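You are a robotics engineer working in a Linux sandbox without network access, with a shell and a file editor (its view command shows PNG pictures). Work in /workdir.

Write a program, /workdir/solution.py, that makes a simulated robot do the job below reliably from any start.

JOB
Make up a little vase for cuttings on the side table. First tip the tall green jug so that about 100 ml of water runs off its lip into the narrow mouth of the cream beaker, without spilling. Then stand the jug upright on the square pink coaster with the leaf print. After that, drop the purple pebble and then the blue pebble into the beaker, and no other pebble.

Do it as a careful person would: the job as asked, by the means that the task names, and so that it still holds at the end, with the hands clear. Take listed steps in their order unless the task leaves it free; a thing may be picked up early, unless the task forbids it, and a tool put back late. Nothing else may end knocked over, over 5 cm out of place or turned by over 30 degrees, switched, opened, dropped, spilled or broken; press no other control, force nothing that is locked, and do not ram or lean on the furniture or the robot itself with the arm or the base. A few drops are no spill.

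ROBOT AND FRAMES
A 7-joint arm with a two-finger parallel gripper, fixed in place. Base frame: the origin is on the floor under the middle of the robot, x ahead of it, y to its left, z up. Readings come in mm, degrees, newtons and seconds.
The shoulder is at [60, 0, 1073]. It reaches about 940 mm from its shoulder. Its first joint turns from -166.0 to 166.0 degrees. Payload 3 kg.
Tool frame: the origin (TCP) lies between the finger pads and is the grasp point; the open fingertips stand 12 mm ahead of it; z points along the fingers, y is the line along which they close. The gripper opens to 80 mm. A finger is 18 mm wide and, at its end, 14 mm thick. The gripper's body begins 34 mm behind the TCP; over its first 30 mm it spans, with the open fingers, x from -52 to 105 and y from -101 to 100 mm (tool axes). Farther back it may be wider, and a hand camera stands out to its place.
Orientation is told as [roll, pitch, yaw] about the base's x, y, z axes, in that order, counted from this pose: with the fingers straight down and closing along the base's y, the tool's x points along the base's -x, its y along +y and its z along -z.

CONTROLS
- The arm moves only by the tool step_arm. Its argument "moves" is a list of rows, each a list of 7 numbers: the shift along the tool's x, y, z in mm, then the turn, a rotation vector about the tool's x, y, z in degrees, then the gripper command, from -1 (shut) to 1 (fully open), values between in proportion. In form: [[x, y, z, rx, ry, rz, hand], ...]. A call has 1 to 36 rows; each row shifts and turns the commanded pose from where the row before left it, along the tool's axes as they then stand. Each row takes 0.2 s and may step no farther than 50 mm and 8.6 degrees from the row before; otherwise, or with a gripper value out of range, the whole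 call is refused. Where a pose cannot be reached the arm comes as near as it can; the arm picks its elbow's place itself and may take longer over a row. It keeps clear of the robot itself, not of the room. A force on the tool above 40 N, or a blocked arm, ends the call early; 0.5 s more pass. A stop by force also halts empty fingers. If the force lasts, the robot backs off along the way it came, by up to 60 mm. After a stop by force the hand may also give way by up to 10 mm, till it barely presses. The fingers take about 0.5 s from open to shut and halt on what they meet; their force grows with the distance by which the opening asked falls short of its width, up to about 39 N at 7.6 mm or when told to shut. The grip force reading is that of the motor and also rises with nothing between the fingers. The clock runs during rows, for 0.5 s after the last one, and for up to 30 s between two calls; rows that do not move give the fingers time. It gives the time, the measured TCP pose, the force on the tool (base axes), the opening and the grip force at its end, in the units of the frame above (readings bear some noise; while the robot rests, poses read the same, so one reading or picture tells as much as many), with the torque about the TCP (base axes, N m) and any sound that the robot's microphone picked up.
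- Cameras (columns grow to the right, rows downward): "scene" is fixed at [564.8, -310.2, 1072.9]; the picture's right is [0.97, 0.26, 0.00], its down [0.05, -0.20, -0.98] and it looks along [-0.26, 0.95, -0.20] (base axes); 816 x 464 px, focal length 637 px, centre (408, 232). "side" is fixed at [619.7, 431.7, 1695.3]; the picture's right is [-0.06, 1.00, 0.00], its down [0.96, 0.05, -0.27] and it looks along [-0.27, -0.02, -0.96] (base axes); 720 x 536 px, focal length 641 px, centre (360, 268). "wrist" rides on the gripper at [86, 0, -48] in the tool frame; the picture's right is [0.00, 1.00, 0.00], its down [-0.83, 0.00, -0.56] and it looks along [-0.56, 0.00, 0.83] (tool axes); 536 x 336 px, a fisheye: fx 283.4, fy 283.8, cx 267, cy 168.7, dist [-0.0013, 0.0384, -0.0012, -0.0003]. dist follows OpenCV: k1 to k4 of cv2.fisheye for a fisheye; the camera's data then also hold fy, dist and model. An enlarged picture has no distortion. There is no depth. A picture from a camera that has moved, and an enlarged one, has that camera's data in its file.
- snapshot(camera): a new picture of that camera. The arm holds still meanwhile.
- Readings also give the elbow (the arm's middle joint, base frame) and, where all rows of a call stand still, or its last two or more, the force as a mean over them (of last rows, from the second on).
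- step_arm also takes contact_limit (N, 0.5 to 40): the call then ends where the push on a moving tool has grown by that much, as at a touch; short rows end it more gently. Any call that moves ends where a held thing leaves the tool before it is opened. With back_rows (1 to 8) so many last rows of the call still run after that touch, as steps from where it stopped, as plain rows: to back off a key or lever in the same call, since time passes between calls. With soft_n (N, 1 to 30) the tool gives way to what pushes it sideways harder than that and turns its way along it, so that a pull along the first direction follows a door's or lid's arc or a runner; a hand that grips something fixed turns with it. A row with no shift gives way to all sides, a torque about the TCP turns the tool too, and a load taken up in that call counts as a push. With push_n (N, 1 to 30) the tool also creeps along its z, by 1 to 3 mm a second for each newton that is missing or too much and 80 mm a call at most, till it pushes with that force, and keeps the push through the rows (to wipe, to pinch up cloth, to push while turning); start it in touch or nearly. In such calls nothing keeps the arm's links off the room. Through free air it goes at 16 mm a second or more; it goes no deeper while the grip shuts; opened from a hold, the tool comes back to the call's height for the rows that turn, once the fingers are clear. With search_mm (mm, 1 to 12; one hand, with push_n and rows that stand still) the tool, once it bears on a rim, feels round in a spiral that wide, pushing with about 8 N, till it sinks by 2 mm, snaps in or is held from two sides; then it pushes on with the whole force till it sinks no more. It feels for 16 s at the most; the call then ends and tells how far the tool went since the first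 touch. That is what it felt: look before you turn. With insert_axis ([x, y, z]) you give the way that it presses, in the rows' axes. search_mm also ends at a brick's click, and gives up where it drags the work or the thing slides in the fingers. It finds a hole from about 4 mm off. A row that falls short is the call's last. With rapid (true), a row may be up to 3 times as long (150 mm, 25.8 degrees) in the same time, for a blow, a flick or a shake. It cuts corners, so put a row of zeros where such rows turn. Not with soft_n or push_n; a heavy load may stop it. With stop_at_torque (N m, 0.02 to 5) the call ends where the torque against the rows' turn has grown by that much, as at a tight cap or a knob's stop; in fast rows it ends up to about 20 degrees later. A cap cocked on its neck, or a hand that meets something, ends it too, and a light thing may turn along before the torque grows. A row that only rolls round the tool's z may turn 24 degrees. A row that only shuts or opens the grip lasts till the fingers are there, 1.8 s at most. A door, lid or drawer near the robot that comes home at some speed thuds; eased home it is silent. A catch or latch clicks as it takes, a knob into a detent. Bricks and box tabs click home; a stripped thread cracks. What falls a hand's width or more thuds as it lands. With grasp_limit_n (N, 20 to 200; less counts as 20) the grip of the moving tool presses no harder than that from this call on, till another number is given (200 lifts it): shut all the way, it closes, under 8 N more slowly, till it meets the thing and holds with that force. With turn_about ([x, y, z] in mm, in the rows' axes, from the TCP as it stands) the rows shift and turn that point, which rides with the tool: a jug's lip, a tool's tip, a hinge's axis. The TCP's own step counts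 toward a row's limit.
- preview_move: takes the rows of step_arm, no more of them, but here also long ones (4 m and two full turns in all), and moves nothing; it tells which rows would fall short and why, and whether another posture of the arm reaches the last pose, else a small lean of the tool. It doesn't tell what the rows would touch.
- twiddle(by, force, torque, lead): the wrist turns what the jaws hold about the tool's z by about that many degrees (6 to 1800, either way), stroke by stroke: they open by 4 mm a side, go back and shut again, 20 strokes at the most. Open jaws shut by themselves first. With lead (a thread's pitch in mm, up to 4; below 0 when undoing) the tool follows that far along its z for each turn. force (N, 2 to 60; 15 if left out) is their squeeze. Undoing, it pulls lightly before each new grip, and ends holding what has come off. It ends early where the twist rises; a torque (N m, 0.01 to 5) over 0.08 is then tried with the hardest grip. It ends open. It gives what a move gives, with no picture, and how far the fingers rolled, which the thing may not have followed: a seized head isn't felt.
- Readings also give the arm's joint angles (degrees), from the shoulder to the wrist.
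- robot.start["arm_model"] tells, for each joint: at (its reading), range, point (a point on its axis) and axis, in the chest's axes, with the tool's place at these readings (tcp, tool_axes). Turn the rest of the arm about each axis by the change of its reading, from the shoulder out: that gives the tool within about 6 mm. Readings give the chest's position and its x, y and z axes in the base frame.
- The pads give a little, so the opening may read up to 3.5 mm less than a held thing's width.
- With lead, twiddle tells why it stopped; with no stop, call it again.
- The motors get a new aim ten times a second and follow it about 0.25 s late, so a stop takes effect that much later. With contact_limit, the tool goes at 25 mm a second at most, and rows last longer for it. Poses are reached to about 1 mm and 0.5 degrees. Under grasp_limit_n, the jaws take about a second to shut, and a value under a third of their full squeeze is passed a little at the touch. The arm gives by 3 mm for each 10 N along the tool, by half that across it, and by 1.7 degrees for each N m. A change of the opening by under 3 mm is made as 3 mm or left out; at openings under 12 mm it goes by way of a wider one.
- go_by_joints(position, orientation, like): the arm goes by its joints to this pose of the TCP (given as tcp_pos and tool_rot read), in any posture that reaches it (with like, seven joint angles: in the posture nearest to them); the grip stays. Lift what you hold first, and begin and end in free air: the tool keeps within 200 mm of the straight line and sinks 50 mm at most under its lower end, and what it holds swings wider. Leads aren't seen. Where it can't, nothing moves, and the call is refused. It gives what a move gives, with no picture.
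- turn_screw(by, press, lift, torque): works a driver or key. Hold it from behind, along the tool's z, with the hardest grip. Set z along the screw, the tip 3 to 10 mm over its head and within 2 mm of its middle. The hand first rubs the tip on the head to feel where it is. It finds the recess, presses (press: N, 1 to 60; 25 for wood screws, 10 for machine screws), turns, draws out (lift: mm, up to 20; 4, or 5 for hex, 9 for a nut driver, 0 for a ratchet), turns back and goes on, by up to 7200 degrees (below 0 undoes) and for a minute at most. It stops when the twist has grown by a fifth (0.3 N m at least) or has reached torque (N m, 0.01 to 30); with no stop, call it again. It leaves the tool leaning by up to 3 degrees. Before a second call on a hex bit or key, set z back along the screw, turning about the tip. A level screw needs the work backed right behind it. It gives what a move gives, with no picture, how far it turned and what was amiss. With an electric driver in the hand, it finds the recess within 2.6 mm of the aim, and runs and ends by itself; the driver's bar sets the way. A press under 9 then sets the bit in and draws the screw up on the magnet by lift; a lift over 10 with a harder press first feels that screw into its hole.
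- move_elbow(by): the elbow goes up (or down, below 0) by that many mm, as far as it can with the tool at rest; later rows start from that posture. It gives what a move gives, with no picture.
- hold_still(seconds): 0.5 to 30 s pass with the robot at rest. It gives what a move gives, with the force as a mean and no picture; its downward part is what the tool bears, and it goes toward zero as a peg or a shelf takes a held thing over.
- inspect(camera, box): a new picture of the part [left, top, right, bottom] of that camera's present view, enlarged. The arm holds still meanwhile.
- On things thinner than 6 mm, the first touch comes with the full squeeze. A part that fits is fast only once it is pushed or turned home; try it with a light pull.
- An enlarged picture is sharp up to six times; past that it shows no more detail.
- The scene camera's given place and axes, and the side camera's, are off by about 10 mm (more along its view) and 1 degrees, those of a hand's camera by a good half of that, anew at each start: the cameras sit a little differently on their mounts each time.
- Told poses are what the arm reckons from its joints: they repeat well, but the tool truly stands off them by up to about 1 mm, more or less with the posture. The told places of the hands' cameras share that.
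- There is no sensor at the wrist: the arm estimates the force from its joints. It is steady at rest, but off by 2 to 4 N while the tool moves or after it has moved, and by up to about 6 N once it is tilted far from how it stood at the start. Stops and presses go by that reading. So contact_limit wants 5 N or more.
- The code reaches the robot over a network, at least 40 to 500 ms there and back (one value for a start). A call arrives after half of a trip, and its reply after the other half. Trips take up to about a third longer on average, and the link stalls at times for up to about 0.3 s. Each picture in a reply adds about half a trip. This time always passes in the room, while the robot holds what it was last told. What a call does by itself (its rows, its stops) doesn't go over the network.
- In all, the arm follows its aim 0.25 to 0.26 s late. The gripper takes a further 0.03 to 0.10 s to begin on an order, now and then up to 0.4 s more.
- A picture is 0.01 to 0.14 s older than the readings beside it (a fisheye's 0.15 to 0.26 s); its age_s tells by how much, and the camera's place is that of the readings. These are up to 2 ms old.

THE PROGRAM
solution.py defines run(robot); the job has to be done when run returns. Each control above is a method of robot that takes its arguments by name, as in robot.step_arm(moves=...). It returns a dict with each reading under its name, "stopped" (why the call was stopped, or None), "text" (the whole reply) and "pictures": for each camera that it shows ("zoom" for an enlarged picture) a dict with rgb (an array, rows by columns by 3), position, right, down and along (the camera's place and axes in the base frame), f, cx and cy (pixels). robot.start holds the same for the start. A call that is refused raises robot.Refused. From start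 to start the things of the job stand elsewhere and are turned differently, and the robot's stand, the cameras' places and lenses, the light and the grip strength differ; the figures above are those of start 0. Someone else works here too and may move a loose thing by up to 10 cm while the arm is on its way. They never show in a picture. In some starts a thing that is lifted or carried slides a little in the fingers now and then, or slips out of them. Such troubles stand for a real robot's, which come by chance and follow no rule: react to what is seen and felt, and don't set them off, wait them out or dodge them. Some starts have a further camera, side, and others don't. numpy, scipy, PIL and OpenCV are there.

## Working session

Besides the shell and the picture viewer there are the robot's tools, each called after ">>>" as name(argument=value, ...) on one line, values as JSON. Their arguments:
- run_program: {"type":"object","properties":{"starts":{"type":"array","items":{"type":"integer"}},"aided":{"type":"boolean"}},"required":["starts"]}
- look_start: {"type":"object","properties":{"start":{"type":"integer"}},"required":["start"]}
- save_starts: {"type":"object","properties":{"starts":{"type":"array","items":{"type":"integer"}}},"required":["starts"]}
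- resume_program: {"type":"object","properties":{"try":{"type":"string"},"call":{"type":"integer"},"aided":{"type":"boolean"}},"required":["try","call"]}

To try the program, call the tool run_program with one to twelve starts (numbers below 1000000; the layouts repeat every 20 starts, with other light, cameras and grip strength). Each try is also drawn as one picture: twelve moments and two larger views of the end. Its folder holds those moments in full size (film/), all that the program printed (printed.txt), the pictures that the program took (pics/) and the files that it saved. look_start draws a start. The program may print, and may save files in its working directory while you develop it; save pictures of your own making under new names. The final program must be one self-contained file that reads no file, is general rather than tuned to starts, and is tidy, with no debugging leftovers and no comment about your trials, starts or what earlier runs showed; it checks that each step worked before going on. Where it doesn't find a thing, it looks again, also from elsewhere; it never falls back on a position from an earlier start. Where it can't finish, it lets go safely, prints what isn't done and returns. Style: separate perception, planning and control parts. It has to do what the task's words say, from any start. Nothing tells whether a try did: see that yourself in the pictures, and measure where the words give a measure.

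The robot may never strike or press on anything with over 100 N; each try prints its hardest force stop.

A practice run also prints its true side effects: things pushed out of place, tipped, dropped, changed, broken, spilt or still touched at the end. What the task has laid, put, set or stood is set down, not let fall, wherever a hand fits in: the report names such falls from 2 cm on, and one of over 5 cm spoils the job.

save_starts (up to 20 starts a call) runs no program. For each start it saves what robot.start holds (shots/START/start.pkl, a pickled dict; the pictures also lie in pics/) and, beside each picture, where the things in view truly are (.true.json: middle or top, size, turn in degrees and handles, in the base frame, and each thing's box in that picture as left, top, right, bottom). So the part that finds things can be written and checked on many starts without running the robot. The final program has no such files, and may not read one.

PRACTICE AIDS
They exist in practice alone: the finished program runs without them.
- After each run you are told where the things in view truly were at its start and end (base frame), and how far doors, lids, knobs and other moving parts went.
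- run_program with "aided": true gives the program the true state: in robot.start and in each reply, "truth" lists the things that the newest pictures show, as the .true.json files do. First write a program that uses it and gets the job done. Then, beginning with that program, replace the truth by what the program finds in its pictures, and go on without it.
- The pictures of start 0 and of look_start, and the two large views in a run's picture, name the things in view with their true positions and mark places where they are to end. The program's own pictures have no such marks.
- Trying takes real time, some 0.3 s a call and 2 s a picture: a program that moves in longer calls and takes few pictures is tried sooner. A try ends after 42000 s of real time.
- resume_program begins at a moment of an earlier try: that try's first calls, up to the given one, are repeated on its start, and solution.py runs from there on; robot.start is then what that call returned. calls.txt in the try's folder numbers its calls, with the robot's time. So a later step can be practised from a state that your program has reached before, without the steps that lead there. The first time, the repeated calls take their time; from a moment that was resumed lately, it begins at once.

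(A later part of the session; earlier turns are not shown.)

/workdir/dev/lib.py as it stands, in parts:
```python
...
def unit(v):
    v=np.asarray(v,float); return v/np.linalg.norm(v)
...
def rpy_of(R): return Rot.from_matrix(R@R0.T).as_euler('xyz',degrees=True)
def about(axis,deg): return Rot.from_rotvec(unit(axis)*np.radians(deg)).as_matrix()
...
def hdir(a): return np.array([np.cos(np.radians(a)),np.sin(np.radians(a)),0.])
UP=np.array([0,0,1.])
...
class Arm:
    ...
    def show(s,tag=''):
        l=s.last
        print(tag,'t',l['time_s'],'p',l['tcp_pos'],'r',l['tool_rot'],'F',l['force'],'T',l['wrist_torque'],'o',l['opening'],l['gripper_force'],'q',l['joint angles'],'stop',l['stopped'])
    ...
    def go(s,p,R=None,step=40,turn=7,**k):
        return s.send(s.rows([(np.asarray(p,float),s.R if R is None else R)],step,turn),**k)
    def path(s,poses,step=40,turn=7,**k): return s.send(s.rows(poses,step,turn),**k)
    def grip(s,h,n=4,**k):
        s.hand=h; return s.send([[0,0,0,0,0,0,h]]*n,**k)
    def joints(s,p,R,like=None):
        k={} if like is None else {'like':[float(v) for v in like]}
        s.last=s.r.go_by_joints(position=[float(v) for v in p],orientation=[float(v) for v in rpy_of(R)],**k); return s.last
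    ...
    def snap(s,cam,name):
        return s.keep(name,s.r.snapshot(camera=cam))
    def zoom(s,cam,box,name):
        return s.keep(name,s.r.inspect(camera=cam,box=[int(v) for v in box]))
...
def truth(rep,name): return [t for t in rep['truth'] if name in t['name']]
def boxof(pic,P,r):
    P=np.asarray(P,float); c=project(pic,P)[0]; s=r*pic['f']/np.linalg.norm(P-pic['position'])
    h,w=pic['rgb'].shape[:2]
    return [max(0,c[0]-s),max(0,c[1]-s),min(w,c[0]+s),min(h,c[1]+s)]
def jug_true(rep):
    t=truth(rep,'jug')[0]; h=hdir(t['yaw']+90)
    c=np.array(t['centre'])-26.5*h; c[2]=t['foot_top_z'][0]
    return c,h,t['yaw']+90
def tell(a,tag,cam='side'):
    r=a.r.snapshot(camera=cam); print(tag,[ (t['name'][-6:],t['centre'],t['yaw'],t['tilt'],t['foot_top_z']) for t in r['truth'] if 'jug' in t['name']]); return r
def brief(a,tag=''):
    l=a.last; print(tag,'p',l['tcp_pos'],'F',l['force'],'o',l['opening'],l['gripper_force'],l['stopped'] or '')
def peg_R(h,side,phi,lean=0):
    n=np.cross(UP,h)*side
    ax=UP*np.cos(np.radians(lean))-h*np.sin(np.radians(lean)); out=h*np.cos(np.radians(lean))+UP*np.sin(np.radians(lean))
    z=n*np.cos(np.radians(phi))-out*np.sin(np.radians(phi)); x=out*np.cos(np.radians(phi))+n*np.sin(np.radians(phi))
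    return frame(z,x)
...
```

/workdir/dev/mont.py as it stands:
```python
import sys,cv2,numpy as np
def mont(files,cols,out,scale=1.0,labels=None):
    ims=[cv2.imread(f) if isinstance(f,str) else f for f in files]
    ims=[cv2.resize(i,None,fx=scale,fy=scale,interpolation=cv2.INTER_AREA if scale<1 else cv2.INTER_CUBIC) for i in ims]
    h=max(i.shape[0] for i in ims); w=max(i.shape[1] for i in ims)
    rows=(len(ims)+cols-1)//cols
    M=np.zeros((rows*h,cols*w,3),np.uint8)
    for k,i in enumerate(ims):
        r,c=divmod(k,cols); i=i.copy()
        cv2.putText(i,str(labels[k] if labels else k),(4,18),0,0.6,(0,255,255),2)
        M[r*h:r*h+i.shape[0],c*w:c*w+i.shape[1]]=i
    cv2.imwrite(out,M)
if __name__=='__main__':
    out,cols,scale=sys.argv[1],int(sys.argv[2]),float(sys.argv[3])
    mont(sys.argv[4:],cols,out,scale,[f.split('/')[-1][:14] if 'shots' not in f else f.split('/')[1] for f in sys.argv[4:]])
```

View /workdir/tmp/a.png

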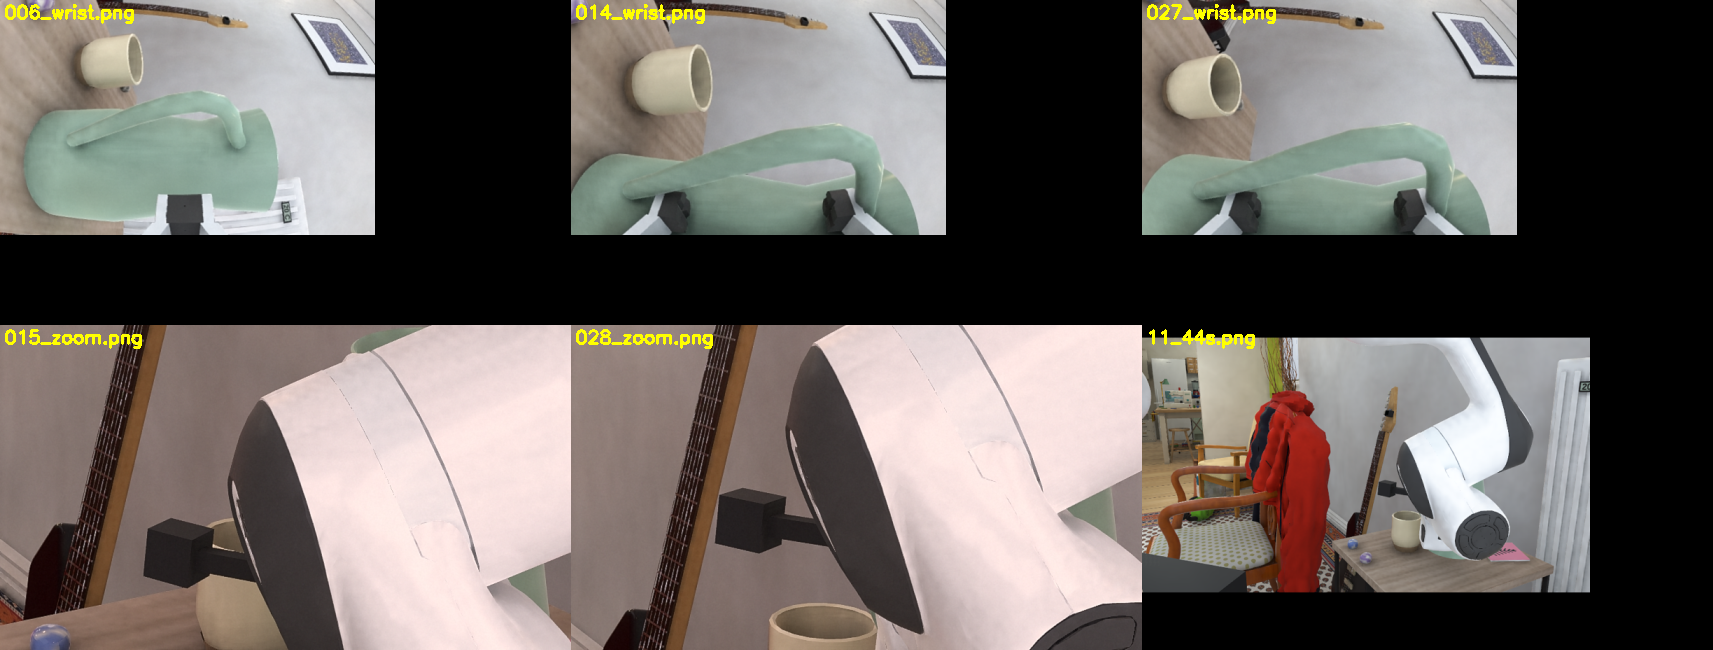

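```bash
cd /workdir
cat >> dev/lib.py <<'E'
def inhand(a,r):
    t=truth(r,'jug')
    return [(t['centre'],t['yaw'],t['tilt'],t['foot_top_z']) for t in t]
def jugframe(c,h):
    return np.column_stack([h,np.cross(UP,h),UP])
E
cat > solution.py <<'E'
import sys,os
sys.path.insert(0,'/workdir/dev')
from lib import *
def run(robot):
    a=Arm(robot)
    c,h,ha=jug_true(robot.start)
    R=peg_R(h,1,42,-15); z=R[:,2]
    g=c+h*72+UP*197+z*-2
    a.grip(-0.1)
    a.go(np.array([350,400,1100.]))
    a.joints(g-z*70+UP*100,R); a.show('pre')
    a.go(g-z*70,R); a.snap('wrist','pre')
    a.go(g,R,step=10); a.show('at'); tell(a,'at')
    a.grip(-1,6); brief(a,'grip'); r=tell(a,'grip'); a.snap('wrist','grip')
    a.zoom('scene',boxof(robot.start['pictures']['scene'],g,70),'z')
    for i in range(3):
        a.go(a.p+UP*20,step=4); a.last=robot.hold_still(seconds=1); brief(a,'still'); tell(a,'lift')
    a.snap('wrist','lift')
    a.zoom('scene',boxof(robot.start['pictures']['scene'],a.p,70),'z')
    n=np.cross(UP,h)
    for i in range(6):
        a.go(a.p+UP*8,about(n,-10)@a.R,turn=2); a.last=robot.hold_still(seconds=1); brief(a,f'tilt {10*i+10} {a.last["wrist_torque"]}'); tell(a,'')
    a.snap('wrist','tilt'); a.show()
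    a.zoom('scene',boxof(robot.start['pictures']['scene'],a.p,70),'z')
E
cat > dev/last.sh <<'E'
#!/bin/bash
# usage: last.sh cols scale pattern...
d=$(ls -d /workdir/runs/* | tail -1); c=$1; s=$2; shift 2; fs=""
for p in "$@"; do fs="$fs $(ls $d/$p | grep -v '/000_')"; done
python3 /workdir/dev/mont.py /workdir/tmp/a.png $c $s $fs
E
chmod +x dev/last.sh
```

```text
(no output)
```

>>> run_program(starts=[0], aided=true)

```text
start 0: the program ran to its end; ended at 49 s after 42 calls; force stops 0; side effects: enamel jug tipped; enamel jug is still touched; picture: runs/008_start0/film.png
truly, at the start (base frame, mm): enamel jug middle [512.0, 413.0, 805.0], turned 135.0 degrees; stoneware beaker middle [415.0, 521.0, 732.0], turned 84.0 degrees; printed coaster middle [647.0, 566.0, 692.0], turned -70.0 degrees; polished pebble middle [340.0, 421.0, 699.0], turned -94.0 degrees; polished pebble middle [286.0, 482.0, 699.0], turned 102.0 degrees
truly, at the end (base frame, mm): enamel jug middle [442.0, 340.0, 928.0], turned 136.0 degrees; stoneware beaker middle [415.0, 521.0, 732.0], turned 83.0 degrees; printed coaster middle [647.0, 566.0, 692.0], turned -70.0 degrees; polished pebble middle [340.0, 421.0, 699.0], turned -94.0 degrees; polished pebble middle [286.0, 482.0, 699.0], turned 102.0 degrees; polished pebble middle [460.0, 672.0, 699.0], turned -135.0 degrees; side table middle [489.0, 517.0, 347.0], turned -135.0 degrees
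pre t 7.0 p [409.0, 385.9, 974.5] r [-100.0, -11.2, 88.0] F [-1.6, 0.4, -1.8] T [-0.25, -0.59, 0.0] o 36.2 0.1 q [123.2, 29.4, -53.0, 139.9, -96.5, 73.7, 84.3] stop None
at t 10.9 p [477.9, 381.0, 887.4] r [-100.2, -11.3, 87.8] F [-3.5, -0.4, -0.4] T [-0.26, -0.29, 0.01] o 36.2 0.0 q [109.1, 49.4, -46.5, 128.8, -96.5, 65.3, 94.7] stop None
at [('el jug', [512.0, 413.0, 805.0], 135.0, 0, [690.0, 920.0])]
grip p [477.9, 381.1, 888.2] F [-2.4, 0.5, 1.8] o 14.0 39.3 
grip [('el jug', [508.0, 409.0, 811.0], 136.0, 4, [690.0, 932.0])]
still p [478.2, 381.9, 905.4] F [-2.8, 0.0, -9.6] o 11.8 38.9 
lift [('el jug', [501.0, 399.0, 823.0], 135.0, 13, [689.0, 957.0])]
still p [478.1, 381.7, 926.7] F [-1.4, 0.1, -9.8] o 11.8 39.3 
lift [('el jug', [502.0, 399.0, 845.0], 135.0, 12, [711.0, 978.0])]
still p [477.9, 381.7, 947.1] F [-2.4, 0.1, -9.2] o 11.8 38.9 
lift [('el jug', [501.0, 399.0, 865.0], 135.0, 12, [731.0, 999.0])]
tilt 10 [-0.3, -0.19, -0.13] p [478.7, 381.4, 955.2] F [-1.9, 0.6, -8.8] o 11.8 38.7 
 [('el jug', [491.0, 389.0, 869.0], 135.0, 22, [726.0, 1012.0])]
tilt 20 [-0.21, -0.35, -0.14] p [478.2, 382.5, 962.6] F [-1.9, 0.3, -9.1] o 11.8 38.8 
 [('el jug', [481.0, 379.0, 876.0], 135.0, 32, [727.0, 1024.0])]
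tilt 30 [-0.03, -0.42, -0.14] p [478.4, 382.2, 971.3] F [-1.6, 0.5, -9.1] o 11.8 38.9 
 [('el jug', [470.0, 368.0, 885.0], 136.0, 42, [737.0, 1034.0])]
tilt 40 [0.1, -0.39, -0.09] p [477.8, 382.4, 979.0] F [-1.5, 0.1, -8.6] o 11.8 38.7 
 [('el jug', [460.0, 358.0, 897.0], 136.0, 52, [752.0, 1042.0])]
tilt 50 [0.04, -0.45, -0.27] p [477.8, 382.1, 987.4] F [-1.0, 0.9, -7.8] o 11.8 39.9 
 [('el jug', [449.0, 349.0, 912.0], 136.0, 62, [775.0, 1048.0])]
tilt 60 [0.3, -0.61, 0.07] p [478.5, 382.4, 995.7] F [-1.8, -0.1, -8.4] o 12.0 38.6 
 [('el jug', [442.0, 340.0, 928.0], 136.0, 71, [804.0, 1053.0])]
 t 48.2 p [478.5, 382.4, 995.7] r [-56.4, 31.5, 96.6] F [-1.8, -0.1, -8.4] T [0.3, -0.61, 0.07] o 12.0 38.6 q [110.6, 11.7, -58.5, 132.4, -80.2, 45.8, 4.1] stop None
```

```bash
cd /workdir; d=$(ls -d runs/* | tail -1); head -8 $d/printed.txt; dev/last.sh 3 0.7 'pics/*wrist.png' 'pics/*zoom.png' 'film/11*'
```

```text
pre t 7.0 p [409.0, 385.9, 974.5] r [-100.0, -11.2, 88.0] F [-1.6, 0.4, -1.8] T [-0.25, -0.59, 0.0] o 36.2 0.1 q [123.2, 29.4, -53.0, 139.9, -96.5, 73.7, 84.3] stop None
at t 10.9 p [477.9, 381.0, 887.4] r [-100.2, -11.3, 87.8] F [-3.5, -0.4, -0.4] T [-0.26, -0.29, 0.01] o 36.2 0.0 q [109.1, 49.4, -46.5, 128.8, -96.5, 65.3, 94.7] stop None
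at [('el jug', [512.0, 413.0, 805.0], 135.0, 0, [690.0, 920.0])]
grip p [477.9, 381.1, 888.2] F [-2.4, 0.5, 1.8] o 14.0 39.3 
grip [('el jug', [508.0, 409.0, 811.0], 136.0, 4, [690.0, 932.0])]
still p [478.2, 381.9, 905.4] F [-2.8, 0.0, -9.6] o 11.8 38.9 
lift [('el jug', [501.0, 399.0, 823.0], 135.0, 13, [689.0, 957.0])]
still p [478.1, 381.7, 926.7] F [-1.4, 0.1, -9.8] o 11.8 39.3 
```

View /workdir/tmp/a.png

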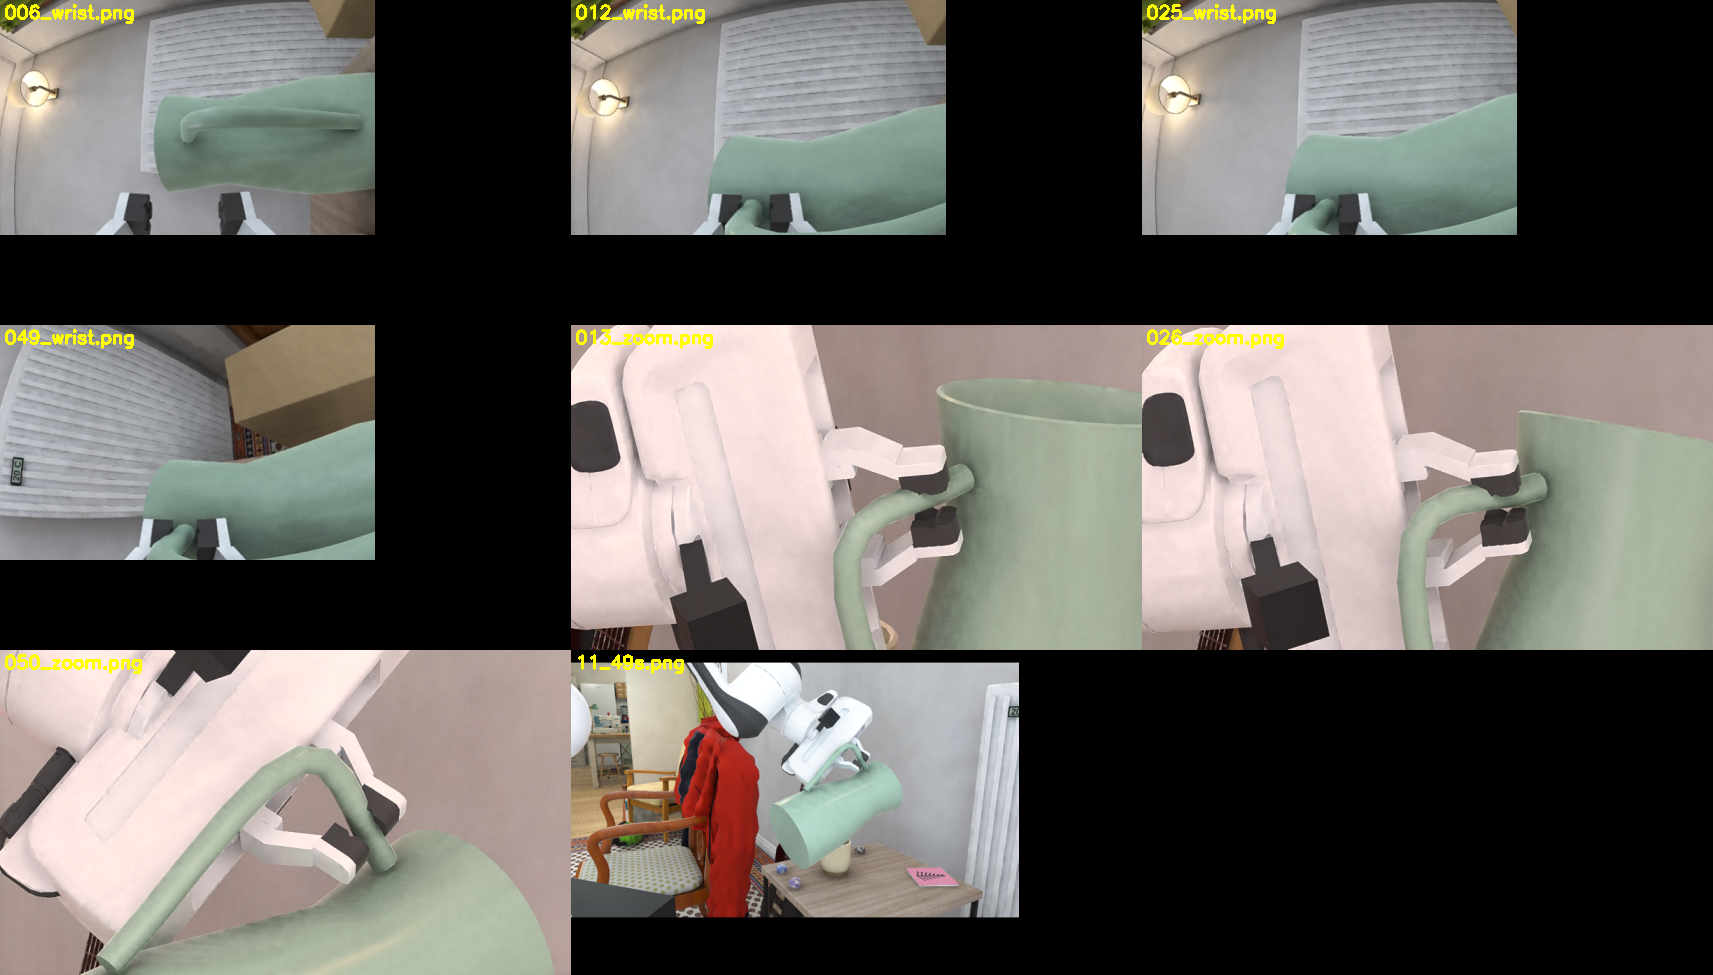

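```bash
cd /workdir
cat >> dev/lib.py <<'E'
def jug_capacity(tilt,wall=2.5,floor=4):
    z=np.arange(floor+0.25,230,0.5); r=np.interp(z,[4,82,172,230],[65,62,45,55])-wall
    t=np.radians(tilt); u=(-(55-wall)*np.sin(t)+(230-z)*np.cos(t))/np.maximum(np.sin(t),1e-9)
    s=np.clip(u/r,-1,1); A=r*r*(np.arcsin(s)+s*np.sqrt(1-s*s)+np.pi/2)
    return A.sum()*0.5/1000
def pour_pose(lip,az,tilt,Rjt,pjt):
    f=hdir(az); t=np.radians(tilt)
    er=-np.cos(t)*f+np.sin(t)*UP; ez=np.sin(t)*f+np.cos(t)*UP
    Rj=np.column_stack([er,np.cross(ez,er),ez]); o=lip-Rj@np.array([-55,0,230.])
    return o+Rj@pjt,Rj@Rjt
E
python3 - <<'E'
import sys; sys.path.insert(0,'dev')
from lib import *
print([(t,round(jug_capacity(t))) for t in (0.1,30,40,50,55,60,65,70,72,74,76,78,80,82,84,86,88,90,95,100)])
import pickle
p=pickle.load(open('runs/002_start0/top_zoom.pkl','rb'))['pictures']['zoom']
def ray(p,u,v): return unit(p['along']+p['right']*(u-p['cx'])/p['f']+p['down']*(v-p['cy'])/p['f'])
for uv in [(292,382),(292,378),(279,493),(279,207)]:
    d=ray(p,*uv)
    for z in (20,40,60,80,230):
        X=p['position']+d*(690+z-p['position'][2])/d[2]; print(z,round(np.hypot(X[0]-533,X[1]-435),1),end=' | ')
    print()
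E
cat > solution.py <<'E'
import sys,os
sys.path.insert(0,'/workdir/dev')
from lib import *
def run(robot):
    a=Arm(robot)
    c,h,ha=jug_true(robot.start); B=np.array(truth(robot.start,'beaker')[0]['centre']); B[2]=775
    R=peg_R(h,1,38,-3); z=R[:,2]
    g=c+h*72+UP*189.5+z*-1
    a.grip(0.1)
    a.go(np.array([350,400,1100.]))
    a.joints(g-z*70+UP*100,R); a.show('pre')
    a.go(g-z*70,R); a.snap('wrist','pre')
    a.go(g,R,step=10); a.show('at'); tell(a,'at')
    a.grip(-1,6); brief(a,'grip'); r=tell(a,'grip'); a.snap('wrist','grip')
    Rj=jugframe(c,h); Rjt=Rj.T@a.R; pjt=Rj.T@(a.p-c)
    a.go(a.p+UP*120,step=8); brief(a,'still'); tell(a,'lift')
    f=hdir(135)
    a.go(*pour_pose(B-f*120+UP*270,135,0,Rjt,pjt),step=15,turn=4); a.show(); tell(a,'turned')
    a.path([pour_pose(B-f*(120-t)+UP*(270-t*3.2),135,t,Rjt,pjt) for t in range(10,61,10)],step=15,turn=3); a.show(); tell(a,'60')
    a.snap('wrist','w60')
    L=B-f*10+UP*22
    a.go(*pour_pose(L,135,68,Rjt,pjt),step=8,turn=1); a.show(); tell(a,'68'); a.snap('wrist','w68')
    for t in (72,76,80):
        a.go(*pour_pose(L,135,t,Rjt,pjt),step=8,turn=0.5); brief(a,t)
        a.zoom('side',boxof(robot.start['pictures']['side'],B,70),f's{t}')
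        a.zoom('scene',boxof(robot.start['pictures']['scene'],B,70),f'c{t}')
        tell(a,t)
E
```

```text
[(0.1, 2067), (30, 1839), (40, 1751), (50, 1616), (55, 1508), (60, 1352), (65, 1125), (70, 860), (72, 754), (74, 650), (76, 550), (78, 454), (80, 364), (82, 281), (84, 204), (86, 136), (88, 78), (90, 32), (95, 0), (100, 0)]
20 64.4 | 40 59.7 | 60 54.9 | 80 50.1 | 230 15.1 | 
20 61.5 | 40 56.9 | 60 52.2 | 80 47.6 | 230 13.7 | 
20 146.2 | 40 137.7 | 60 129.2 | 80 120.6 | 230 56.8 | 
20 63.7 | 40 62.5 | 60 61.4 | 80 60.2 | 230 52.1 | 
```

>>> run_program(starts=[0], aided=true)

```text
start 0: the program ran to its end; ended at 83 s after 39 calls; force stops 0; side effects: enamel jug tipped; enamel jug is still touched; picture: runs/009_start0/film.png
truly, at the start (base frame, mm): enamel jug middle [512.0, 413.0, 805.0], turned 135.0 degrees; stoneware beaker middle [415.0, 521.0, 732.0], turned 84.0 degrees; printed coaster middle [647.0, 566.0, 692.0], turned -70.0 degrees; polished pebble middle [340.0, 421.0, 699.0], turned -94.0 degrees; polished pebble middle [286.0, 482.0, 699.0], turned 102.0 degrees
truly, at the end (base frame, mm): enamel jug middle [526.0, 430.0, 837.0], turned -152.0 degrees; stoneware beaker middle [415.0, 521.0, 732.0], turned 83.0 degrees; printed coaster middle [647.0, 566.0, 692.0], turned -70.0 degrees; polished pebble middle [340.0, 421.0, 699.0], turned -94.0 degrees; polished pebble middle [286.0, 482.0, 699.0], turned 102.0 degrees; polished pebble middle [460.0, 672.0, 699.0], turned -135.0 degrees; side table middle [489.0, 517.0, 347.0], turned -135.0 degrees
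pre t 6.8 p [409.3, 389.8, 977.3] r [-91.8, -2.1, 83.0] F [-0.8, -0.5, -1.2] T [-0.3, -0.35, 0.01] o 44.0 0.1 q [116.1, 20.9, -47.0, 139.0, -95.0, 73.0, 68.3] stop None
at t 10.6 p [479.2, 381.8, 880.0] r [-91.6, -2.5, 83.0] F [-2.9, 0.3, -0.9] T [-0.29, -0.21, -0.08] o 44.0 0.0 q [102.8, 42.3, -42.0, 128.7, -96.8, 62.3, 80.3] stop None
at [('el jug', [512.0, 413.0, 805.0], 135.0, 0, [690.0, 920.0])]
grip p [480.3, 381.5, 881.3] F [-0.9, 0.3, 1.2] o 21.2 39.3 
grip [('el jug', [513.0, 413.0, 806.0], 136.0, 1, [690.0, 923.0])]
still p [482.1, 385.7, 1000.0] F [-0.9, 1.0, -10.2] o 11.8 39.4 
lift [('el jug', [494.0, 395.0, 914.0], 142.0, 24, [768.0, 1060.0])]
 t 21.4 p [528.3, 369.6, 1002.2] r [-91.9, -3.0, 122.1] F [-0.4, 0.9, -9.3] T [-0.21, -0.48, -0.02] o 11.8 38.9 q [119.4, 35.9, -75.7, 140.5, -163.6, 54.7, 118.5] stop None
turned [('el jug', [531.0, 385.0, 916.0], -179.0, 24, [771.0, 1062.0])]
 t 23.8 p [528.7, 382.9, 1007.2] r [-89.3, 0.7, 121.6] F [-1.7, 0.4, -8.7] T [-0.13, -0.32, -0.04] o 11.8 39.1 q [121.9, 40.4, -77.9, 137.4, -163.9, 47.9, 118.8] stop None
60 [('el jug', [532.0, 391.0, 920.0], -179.0, 28, [772.0, 1068.0])]
 t 43.2 p [489.5, 468.6, 911.5] r [-82.9, 43.9, 140.1] F [-0.6, 1.9, -6.8] T [0.19, 0.25, -0.2] o 11.8 39.1 q [129.1, 85.6, -73.0, 127.9, -163.7, 44.8, 118.1] stop None
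68 [('el jug', [529.0, 432.0, 843.0], -155.0, 70, [702.0, 984.0])]
72 p [485.1, 468.5, 904.5] F [-1.4, 2.3, -7.4] o 11.8 39.3 
72 [('el jug', [527.0, 431.0, 838.0], -153.0, 72, [699.0, 976.0])]
STOP stopped in row 2: the arm was blocked (arm near the robot's body); the commanded pose is now the measured one
76 p [484.0, 468.5, 902.5] F [-0.6, 1.9, -8.1] o 11.8 39.0 stopped in row 2: the arm was blocked (arm near the robot's body); the commanded pose is now the measured one
76 [('el jug', [527.0, 430.0, 837.0], -152.0, 72, [699.0, 974.0])]
STOP stopped in row 2: the arm was blocked (arm near the robot's body); the commanded pose is now the measured one
80 p [484.0, 468.3, 902.5] F [-0.6, 1.8, -8.1] o 11.8 38.7 stopped in row 2: the arm was blocked (arm near the robot's body); the commanded pose is now the measured one
80 [('el jug', [526.0, 430.0, 837.0], -152.0, 72, [699.0, 974.0])]
```

```bash
cd /workdir; d=$(ls -d runs/* | tail -1); head -7 $d/printed.txt; dev/last.sh 4 0.6 'pics/*wrist.png' 'pics/*zoom.png' 'film/11*'
```

```text
pre t 6.8 p [409.3, 389.8, 977.3] r [-91.8, -2.1, 83.0] F [-0.8, -0.5, -1.2] T [-0.3, -0.35, 0.01] o 44.0 0.1 q [116.1, 20.9, -47.0, 139.0, -95.0, 73.0, 68.3] stop None
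at t 10.6 p [479.2, 381.8, 880.0] r [-91.6, -2.5, 83.0] F [-2.9, 0.3, -0.9] T [-0.29, -0.21, -0.08] o 44.0 0.0 q [102.8, 42.3, -42.0, 128.7, -96.8, 62.3, 80.3] stop None
at [('el jug', [512.0, 413.0, 805.0], 135.0, 0, [690.0, 920.0])]
grip p [480.3, 381.5, 881.3] F [-0.9, 0.3, 1.2] o 21.2 39.3 
grip [('el jug', [513.0, 413.0, 806.0], 136.0, 1, [690.0, 923.0])]
still p [482.1, 385.7, 1000.0] F [-0.9, 1.0, -10.2] o 11.8 39.4 
lift [('el jug', [494.0, 395.0, 914.0], 142.0, 24, [768.0, 1060.0])]
```

View /workdir/tmp/a.png

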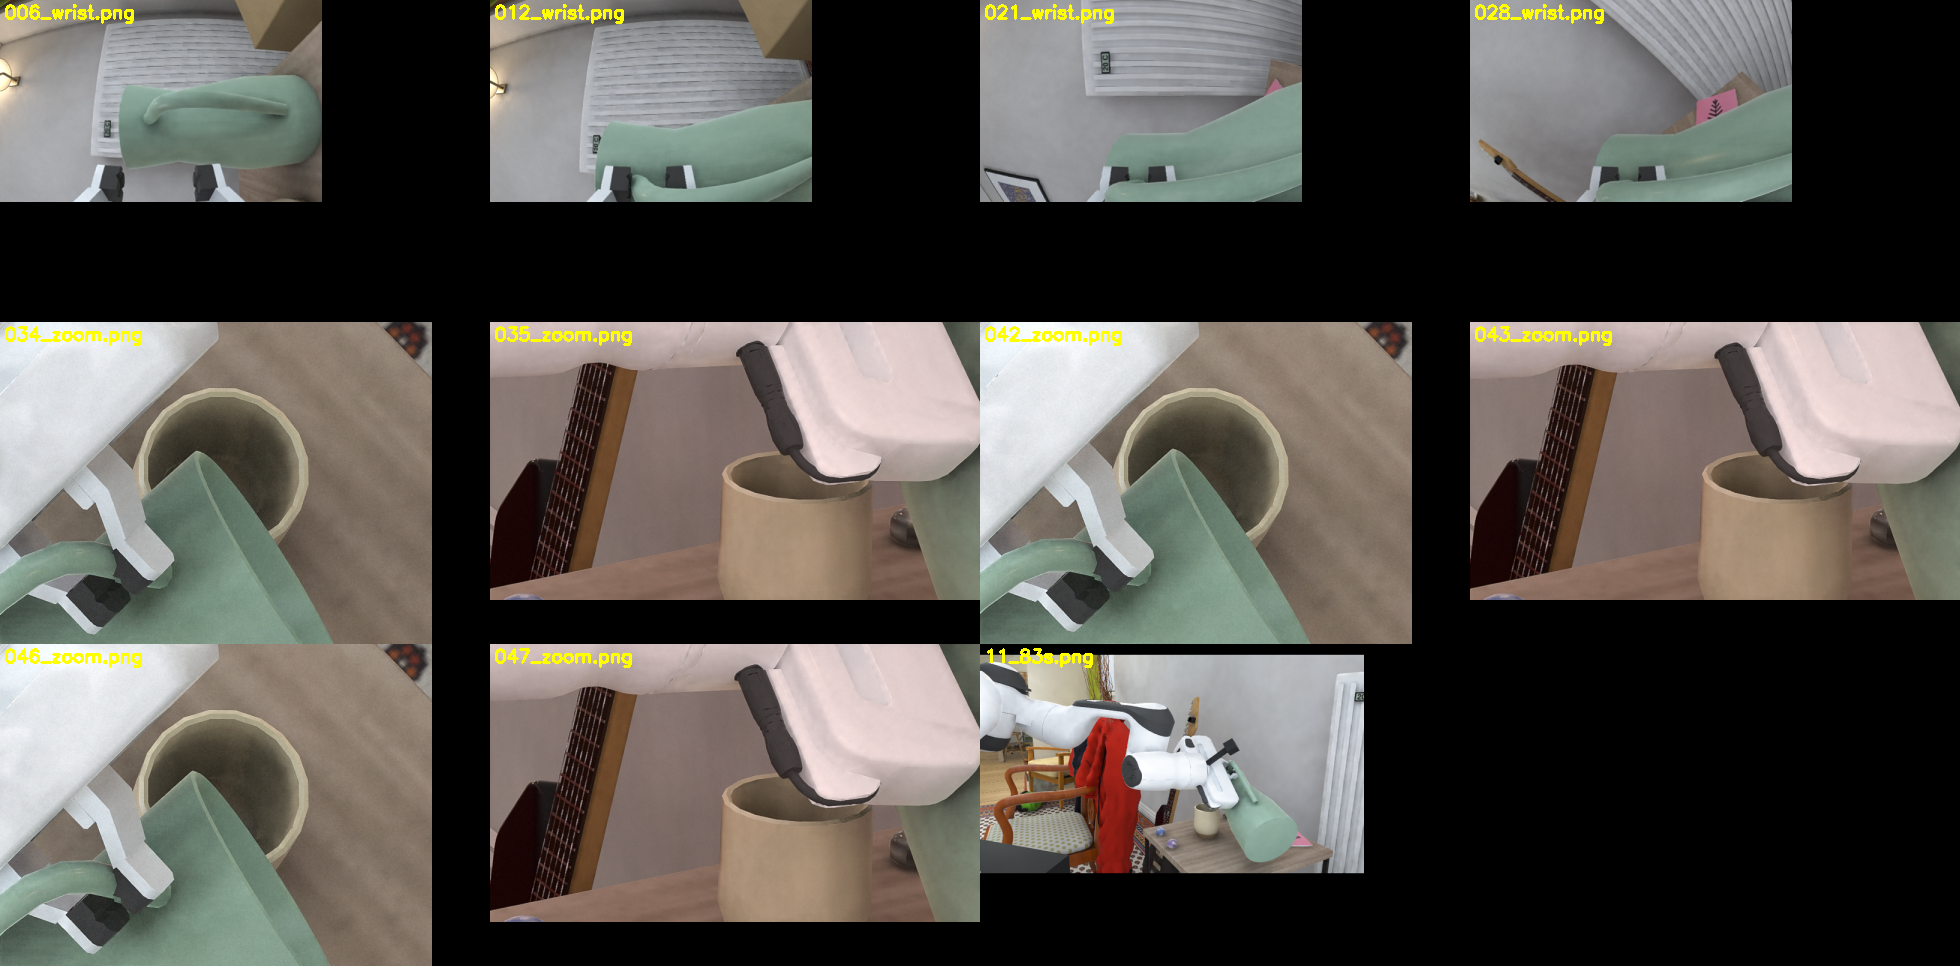

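```bash
cd /workdir
cat > dev/kin.py <<'E'
import numpy as np
from scipy.spatial.transform import Rotation as Rot
def rodr(k,a):
    K=np.array([[0,-k[2],k[1]],[k[2],0,-k[0]],[-k[1],k[0],0]]); return np.eye(3)+np.sin(a)*K+(1-np.cos(a))*K@K
class Kin:
    def __init__(s,start):
        m=start['arm_model']; s.o=np.array(start['chest position'])
        s.at=np.array(m['at']); s.rng=np.array(m['range']); s.pt=np.array(m['point'])+s.o
        s.ax=np.array(m['axis']); s.ax/=np.linalg.norm(s.ax,axis=1)[:,None]
        s.tcp=np.array(m['tcp'])+s.o; s.R=Rot.from_matrix(np.array(m['tool_axes']).T).as_matrix()
    def fk(s,q):
        R=np.eye(3); t=np.zeros(3); P=[];A=[]
        for i in range(7):
            p=R@s.pt[i]+t; a=R@s.ax[i]; P.append(p); A.append(a)
            M=rodr(a,np.radians(q[i]-s.at[i])); R=M@R; t=M@(t-p)+p
        return R@s.tcp+t,R@s.R,np.array(P),np.array(A)
    def ik(s,p,R,q,it=60,null=0.3):
        q=np.array(q,float); mid=s.rng.mean(1); half=(s.rng[:,1]-s.rng[:,0])/2
        for k in range(it):
            p0,R0,P,A=s.fk(q)
            e=np.r_[(p-p0)/300,Rot.from_matrix(R@R0.T).as_rotvec()]
            J=np.vstack([np.cross(A,p0-P).T/300,A.T])
            Ji=J.T@np.linalg.inv(J@J.T+1e-3*np.eye(6))
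            u=(q-mid)/half; g=-null*u**5 if k<it-6 else 0*u
            d=Ji@e+(np.eye(7)-Ji@J)@g
            d*=min(1,0.3/max(1e-9,np.abs(d).max()))
            q=np.clip(q+np.degrees(d),s.rng[:,0],s.rng[:,1])
        p0,R0,P,A=s.fk(q)
        err=np.linalg.norm(p-p0)+np.degrees(np.linalg.norm(Rot.from_matrix(R@R0.T).as_rotvec()))
        return q,err,np.minimum(q-s.rng[:,0],s.rng[:,1]-q).min()
E
cat > tmp/k1.py <<'E'
import sys; sys.path.insert(0,'dev')
from lib import *; from kin import *
s=pickle.load(open('shots/0/start.pkl','rb')); K=Kin(s)
p,R,P,A=K.fk([110.6, 11.7, -58.5, 132.4, -80.2, 45.8, 4.1]); print(p,rpy_of(R))
c0=np.zeros(3); h0=hdir(0)
np.set_printoptions(precision=0,suppress=True,linewidth=200)
for side in (-1,1):
  Rjt=peg_R(h0,side,45,-27); pjt=np.array([85,0,182.6])
  for rad in (480,620,880):
    print('side',side,'rad',rad)
    for ha in range(0,360,30):
        c=np.array([60,0,690])+hdir(40)*rad; Rj=jugframe(c,hdir(40+ha))
        res=[]
        for seed in ([40,10,0,120,0,70,0],[0,20,30,120,90,80,-60],[90,20,-30,120,-90,80,60],[0,20,30,120,90,80,90],[90,20,-30,120,-90,80,-130]):
            res.append(K.ik(c+Rj@pjt,Rj@Rjt,seed))
        res=[r for r in res if r[1]<1]
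        if res:
            b=max(res,key=lambda r:r[2]); z=(Rj@Rjt)[:,2]; print('  handle',ha,'toolz',round((np.degrees(np.arctan2(z[1],z[0]))-40+180)%360-180),b[0],round(b[2]))
E
python3 tmp/k1.py
```

```text
[478.62518901 382.30700476 995.92320948] [-56.38792801  31.42930254  96.54647334]
side -1 rad 480
  handle 0 toolz -132 [  60.   89.   -6.   34.  -64.  147. -167.] 10
  handle 30 toolz -102 [  65.   64.    1.   81.  -70.  127. -145.] 35
  handle 60 toolz -72 [  81.   50.   -8.  110.  -79.  107. -132.] 49
  handle 90 toolz -42 [  88.   40.  -11.  135.  -99.  101. -114.] 39
  handle 120 toolz -12 [ 103.   41.  -24.  154. -121.  102.  -91.] 20
  handle 150 toolz 18 [ -34.   54.   38.  158.  113.   90. -145.] 16
  handle 180 toolz 48 [ -15.   38.   18.  148.   90.   98. -115.] 26
  handle 210 toolz 78 [  5.  43.  -1. 126.  69. 114. -99.] 48
  handle 240 toolz 108 [  1.  56.   8.  97.  48. 125. -84.] 43
  handle 270 toolz 138 [ 10.  76.  11.  57.  35. 149. -73.] 23
side -1 rad 620
  handle 60 toolz -72 [  77.   64.  -14.   82.  -84.  101. -147.] 35
  handle 90 toolz -42 [  90.   52.  -25.  113. -103.   86. -122.] 47
  handle 120 toolz -12 [ 107.   54.  -41.  133. -127.   82.  -91.] 37
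  handle 150 toolz 18 [ -28.   62.   49.  138.  124.   78. -140.] 36
  handle 180 toolz 48 [ -16.   48.   32.  129.   97.   85. -106.] 45
  handle 210 toolz 78 [  2.  53.  10. 104.  77. 107. -84.] 46
  handle 240 toolz 108 [  6.  75.  12.  61.  61. 130. -63.] 24
side -1 rad 880
  handle 120 toolz -12 [  82.   79.  -48.   74. -125.   55. -103.] 20
  handle 150 toolz 18 [   0.   76.   49.   85.  128.   58. -123.] 23
  handle 180 toolz 48 [  8.  72.  29.  73. 101.  73. -82.] 27
side 1 rad 480
  handle 0 toolz 132 [   8.   93.   40.   39.   35.  138. -186.] 6
  handle 90 toolz -138 [ 79.  79. -27.  59. -27. 145.  64.] 20
  handle 120 toolz -108 [ 96.  60. -26.  99. -39. 116.  75.] 39
  handle 150 toolz -78 [105.  47. -27. 128. -58.  97.  92.] 27
  handle 180 toolz -48 [  43.   41.   27.  149. -106.  127.  111.] 8
  handle 210 toolz -18 [-51.  75.  39. 159. 119. 101.  49.] 15
  handle 240 toolz 12 [-59.  63.  48. 151. 105.  72.  81.] 23
  handle 270 toolz 42 [-30.  46.  31. 135.  90.  87. 113.] 6
  handle 300 toolz 72 [ -55.   90.   63.  116.   25.   63. -201.] 8
  handle 330 toolz 102 [ -27.   85.   56.   86.   26.   98. -193.] 14
side 1 rad 620
  handle 120 toolz -108 [ 76.  76. -15.  61. -58. 128.  62.] 23
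  handle 150 toolz -78 [ 90.  56. -24. 105. -69.  99.  82.] 37
  handle 180 toolz -48 [  52.   42.   10.  131. -116.  111.   99.] 20
  handle 210 toolz -18 [-39.  80.  52. 141. 136.  95.  51.] 19
  handle 240 toolz 12 [-44.  72.  55. 131. 116.  64.  82.] 27
  handle 270 toolz 42 [  86.   99.  -61.  118. -148.  123. -173.] 0
  handle 300 toolz 72 [ -25.   84.   56.   85.   45.   75. -204.] 5
side 1 rad 880
  handle 180 toolz -48 [  68.   70.  -24.   73. -105.   76.   81.] 29
  handle 210 toolz -18 [  59.   62.  -21.   87. -148.   72.  109.] 10
  handle 240 toolz 12 [ -6.  85.  57.  73. 118.  49.  99.] 14
```

```bash
cd /workdir
cat > solution.py <<'E'
import sys,os
sys.path.insert(0,'/workdir/dev')
from lib import *
from kin import Kin
def run(robot):
    a=Arm(robot); K=Kin(robot.start)
    c,h,ha=jug_true(robot.start); B=np.array(truth(robot.start,'beaker')[0]['centre']); B[2]=775
    R=peg_R(h,-1,45,-27); z=R[:,2]
    g=c+h*84+UP*183+z*1
    a.grip(0.1)
    a.go(np.array([350,300,1100.]))
    q,e,m=K.ik(g-z*70+UP*150,R,[0,45,20,125,90,95,-100])
    a.joints(g-z*70+UP*150,R,q); a.show('pre')
    a.go(g-z*70,R); a.snap('wrist','pre')
    a.go(g,R,step=10); a.show('at'); tell(a,'at')
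    a.grip(-1,6); brief(a,'grip'); r=tell(a,'grip'); a.snap('wrist','grip')
    Rj=jugframe(c,h); Rjt=Rj.T@a.R; pjt=Rj.T@(a.p-c)
    a.go(a.p+UP*100,step=8); brief(a,'still'); tell(a,'lift'); a.snap('wrist','lift')
    az=70; f=hdir(az)
    a.go(*pour_pose(B-f*120+UP*250,az,0,Rjt,pjt),step=15,turn=4); a.show(); tell(a,'turned')
    a.path([pour_pose(B-f*(120-t)+UP*(250-t*2.8),az,t,Rjt,pjt) for t in range(10,61,10)],step=15,turn=3); a.show(); tell(a,'60')
    a.snap('wrist','w60')
    L=B-f*10+UP*22
    a.go(*pour_pose(L,az,70,Rjt,pjt),step=8,turn=1); a.show(); tell(a,'70'); a.snap('wrist','w70')
    for t in (74,77,80):
        a.go(*pour_pose(L,az,t,Rjt,pjt),step=8,turn=0.5); brief(a,t)
        a.zoom('side',boxof(robot.start['pictures']['side'],B,70),f's{t}')
        a.zoom('scene',boxof(robot.start['pictures']['scene'],B,70),f'c{t}')
        tell(a,t)
E
```

```text
(no output)
```

>>> run_program(starts=[0], aided=true)

```text
start 0: the program ran to its end; ended at 41 s after 33 calls; force stops 0; side effects: enamel jug tipped; enamel jug is still touched; picture: runs/010_start0/film.png
truly, at the start (base frame, mm): enamel jug middle [512.0, 413.0, 805.0], turned 135.0 degrees; stoneware beaker middle [415.0, 521.0, 732.0], turned 84.0 degrees; printed coaster middle [647.0, 566.0, 692.0], turned -70.0 degrees; polished pebble middle [340.0, 421.0, 699.0], turned -94.0 degrees; polished pebble middle [286.0, 482.0, 699.0], turned 102.0 degrees
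truly, at the end (base frame, mm): enamel jug middle [370.0, 392.0, 856.0], turned 160.0 degrees; stoneware beaker middle [415.0, 521.0, 732.0], turned 84.0 degrees; printed coaster middle [647.0, 566.0, 692.0], turned -70.0 degrees; polished pebble middle [340.0, 421.0, 699.0], turned -94.0 degrees; polished pebble middle [286.0, 482.0, 699.0], turned 102.0 degrees; polished pebble middle [460.0, 672.0, 699.0], turned -135.0 degrees; side table middle [489.0, 517.0, 347.0], turned -135.0 degrees
pre t 8.3 p [475.5, 306.8, 1000.6] r [109.7, -18.8, -3.2] F [-1.4, 3.3, 0.3] T [-0.11, -0.39, 0.2] o 44.0 0.1 q [-16.8, 23.5, 29.0, 137.7, 98.7, 94.6, -89.8] stop None
at t 12.2 p [471.8, 374.0, 873.2] r [110.1, -18.6, -3.3] F [-0.6, 1.0, -0.5] T [-0.01, -0.67, 0.21] o 44.0 0.1 q [-8.1, 48.4, 27.5, 124.4, 96.9, 87.7, -101.8] stop None
at [('el jug', [512.0, 413.0, 805.0], 135.0, 0, [690.0, 920.0])]
grip p [471.7, 373.8, 874.1] F [-0.7, 0.9, 1.9] o 12.0 38.6 
grip [('el jug', [512.0, 413.0, 805.0], 135.0, 0, [690.0, 920.0])]
still p [472.4, 374.3, 972.5] F [0.5, 3.1, -8.4] o 12.0 38.9 
lift [('el jug', [512.0, 413.0, 903.0], 135.0, 1, [786.0, 1019.0])]
 t 22.1 p [325.8, 278.8, 979.6] r [109.8, -19.0, 21.6] F [1.9, 3.6, -7.2] T [-0.59, -0.43, 0.6] o 12.0 38.9 q [-18.7, 21.8, 29.4, 146.7, 74.1, 102.9, -92.9] stop None
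turned [('el jug', [346.0, 331.0, 910.0], 160.0, 1, [794.0, 1027.0])]
 t 28.0 p [356.8, 364.5, 953.9] r [66.2, 22.7, 20.2] F [1.1, 1.3, -7.6] T [0.17, -0.37, 0.37] o 12.0 38.8 q [-5.4, 7.1, 36.2, 142.1, 76.0, 67.8, -30.4] stop None
60 [('el jug', [347.0, 336.0, 870.0], 160.0, 60, [733.0, 1008.0])]
 t 31.5 p [379.3, 427.1, 909.6] r [57.1, 28.8, 16.1] F [0.8, 2.9, -6.4] T [0.17, -0.51, 0.47] o 12.0 39.5 q [2.8, 21.3, 36.3, 130.6, 68.5, 54.2, -17.2] stop None
70 [('el jug', [365.0, 384.0, 833.0], 160.0, 70, [707.0, 959.0])]
74 p [383.1, 434.1, 917.4] F [0.4, 1.8, -6.7] o 12.0 38.9 
74 [('el jug', [367.0, 387.0, 844.0], 160.0, 74, [724.0, 964.0])]
77 p [384.3, 441.1, 920.6] F [1.1, 1.8, -7.1] o 12.0 39.6 
77 [('el jug', [367.0, 390.0, 849.0], 160.0, 76, [733.0, 965.0])]
80 p [387.8, 447.2, 924.6] F [1.1, 1.3, -7.1] o 12.0 39.1 
80 [('el jug', [369.0, 392.0, 857.0], 160.0, 80, [747.0, 967.0])]
```

```bash
cd /workdir; d=$(ls -d runs/* | tail -1); dev/last.sh 4 0.6 'pics/*wrist.png' 'pics/*zoom.png' 'film/11*'
```

```text
(no output)
```

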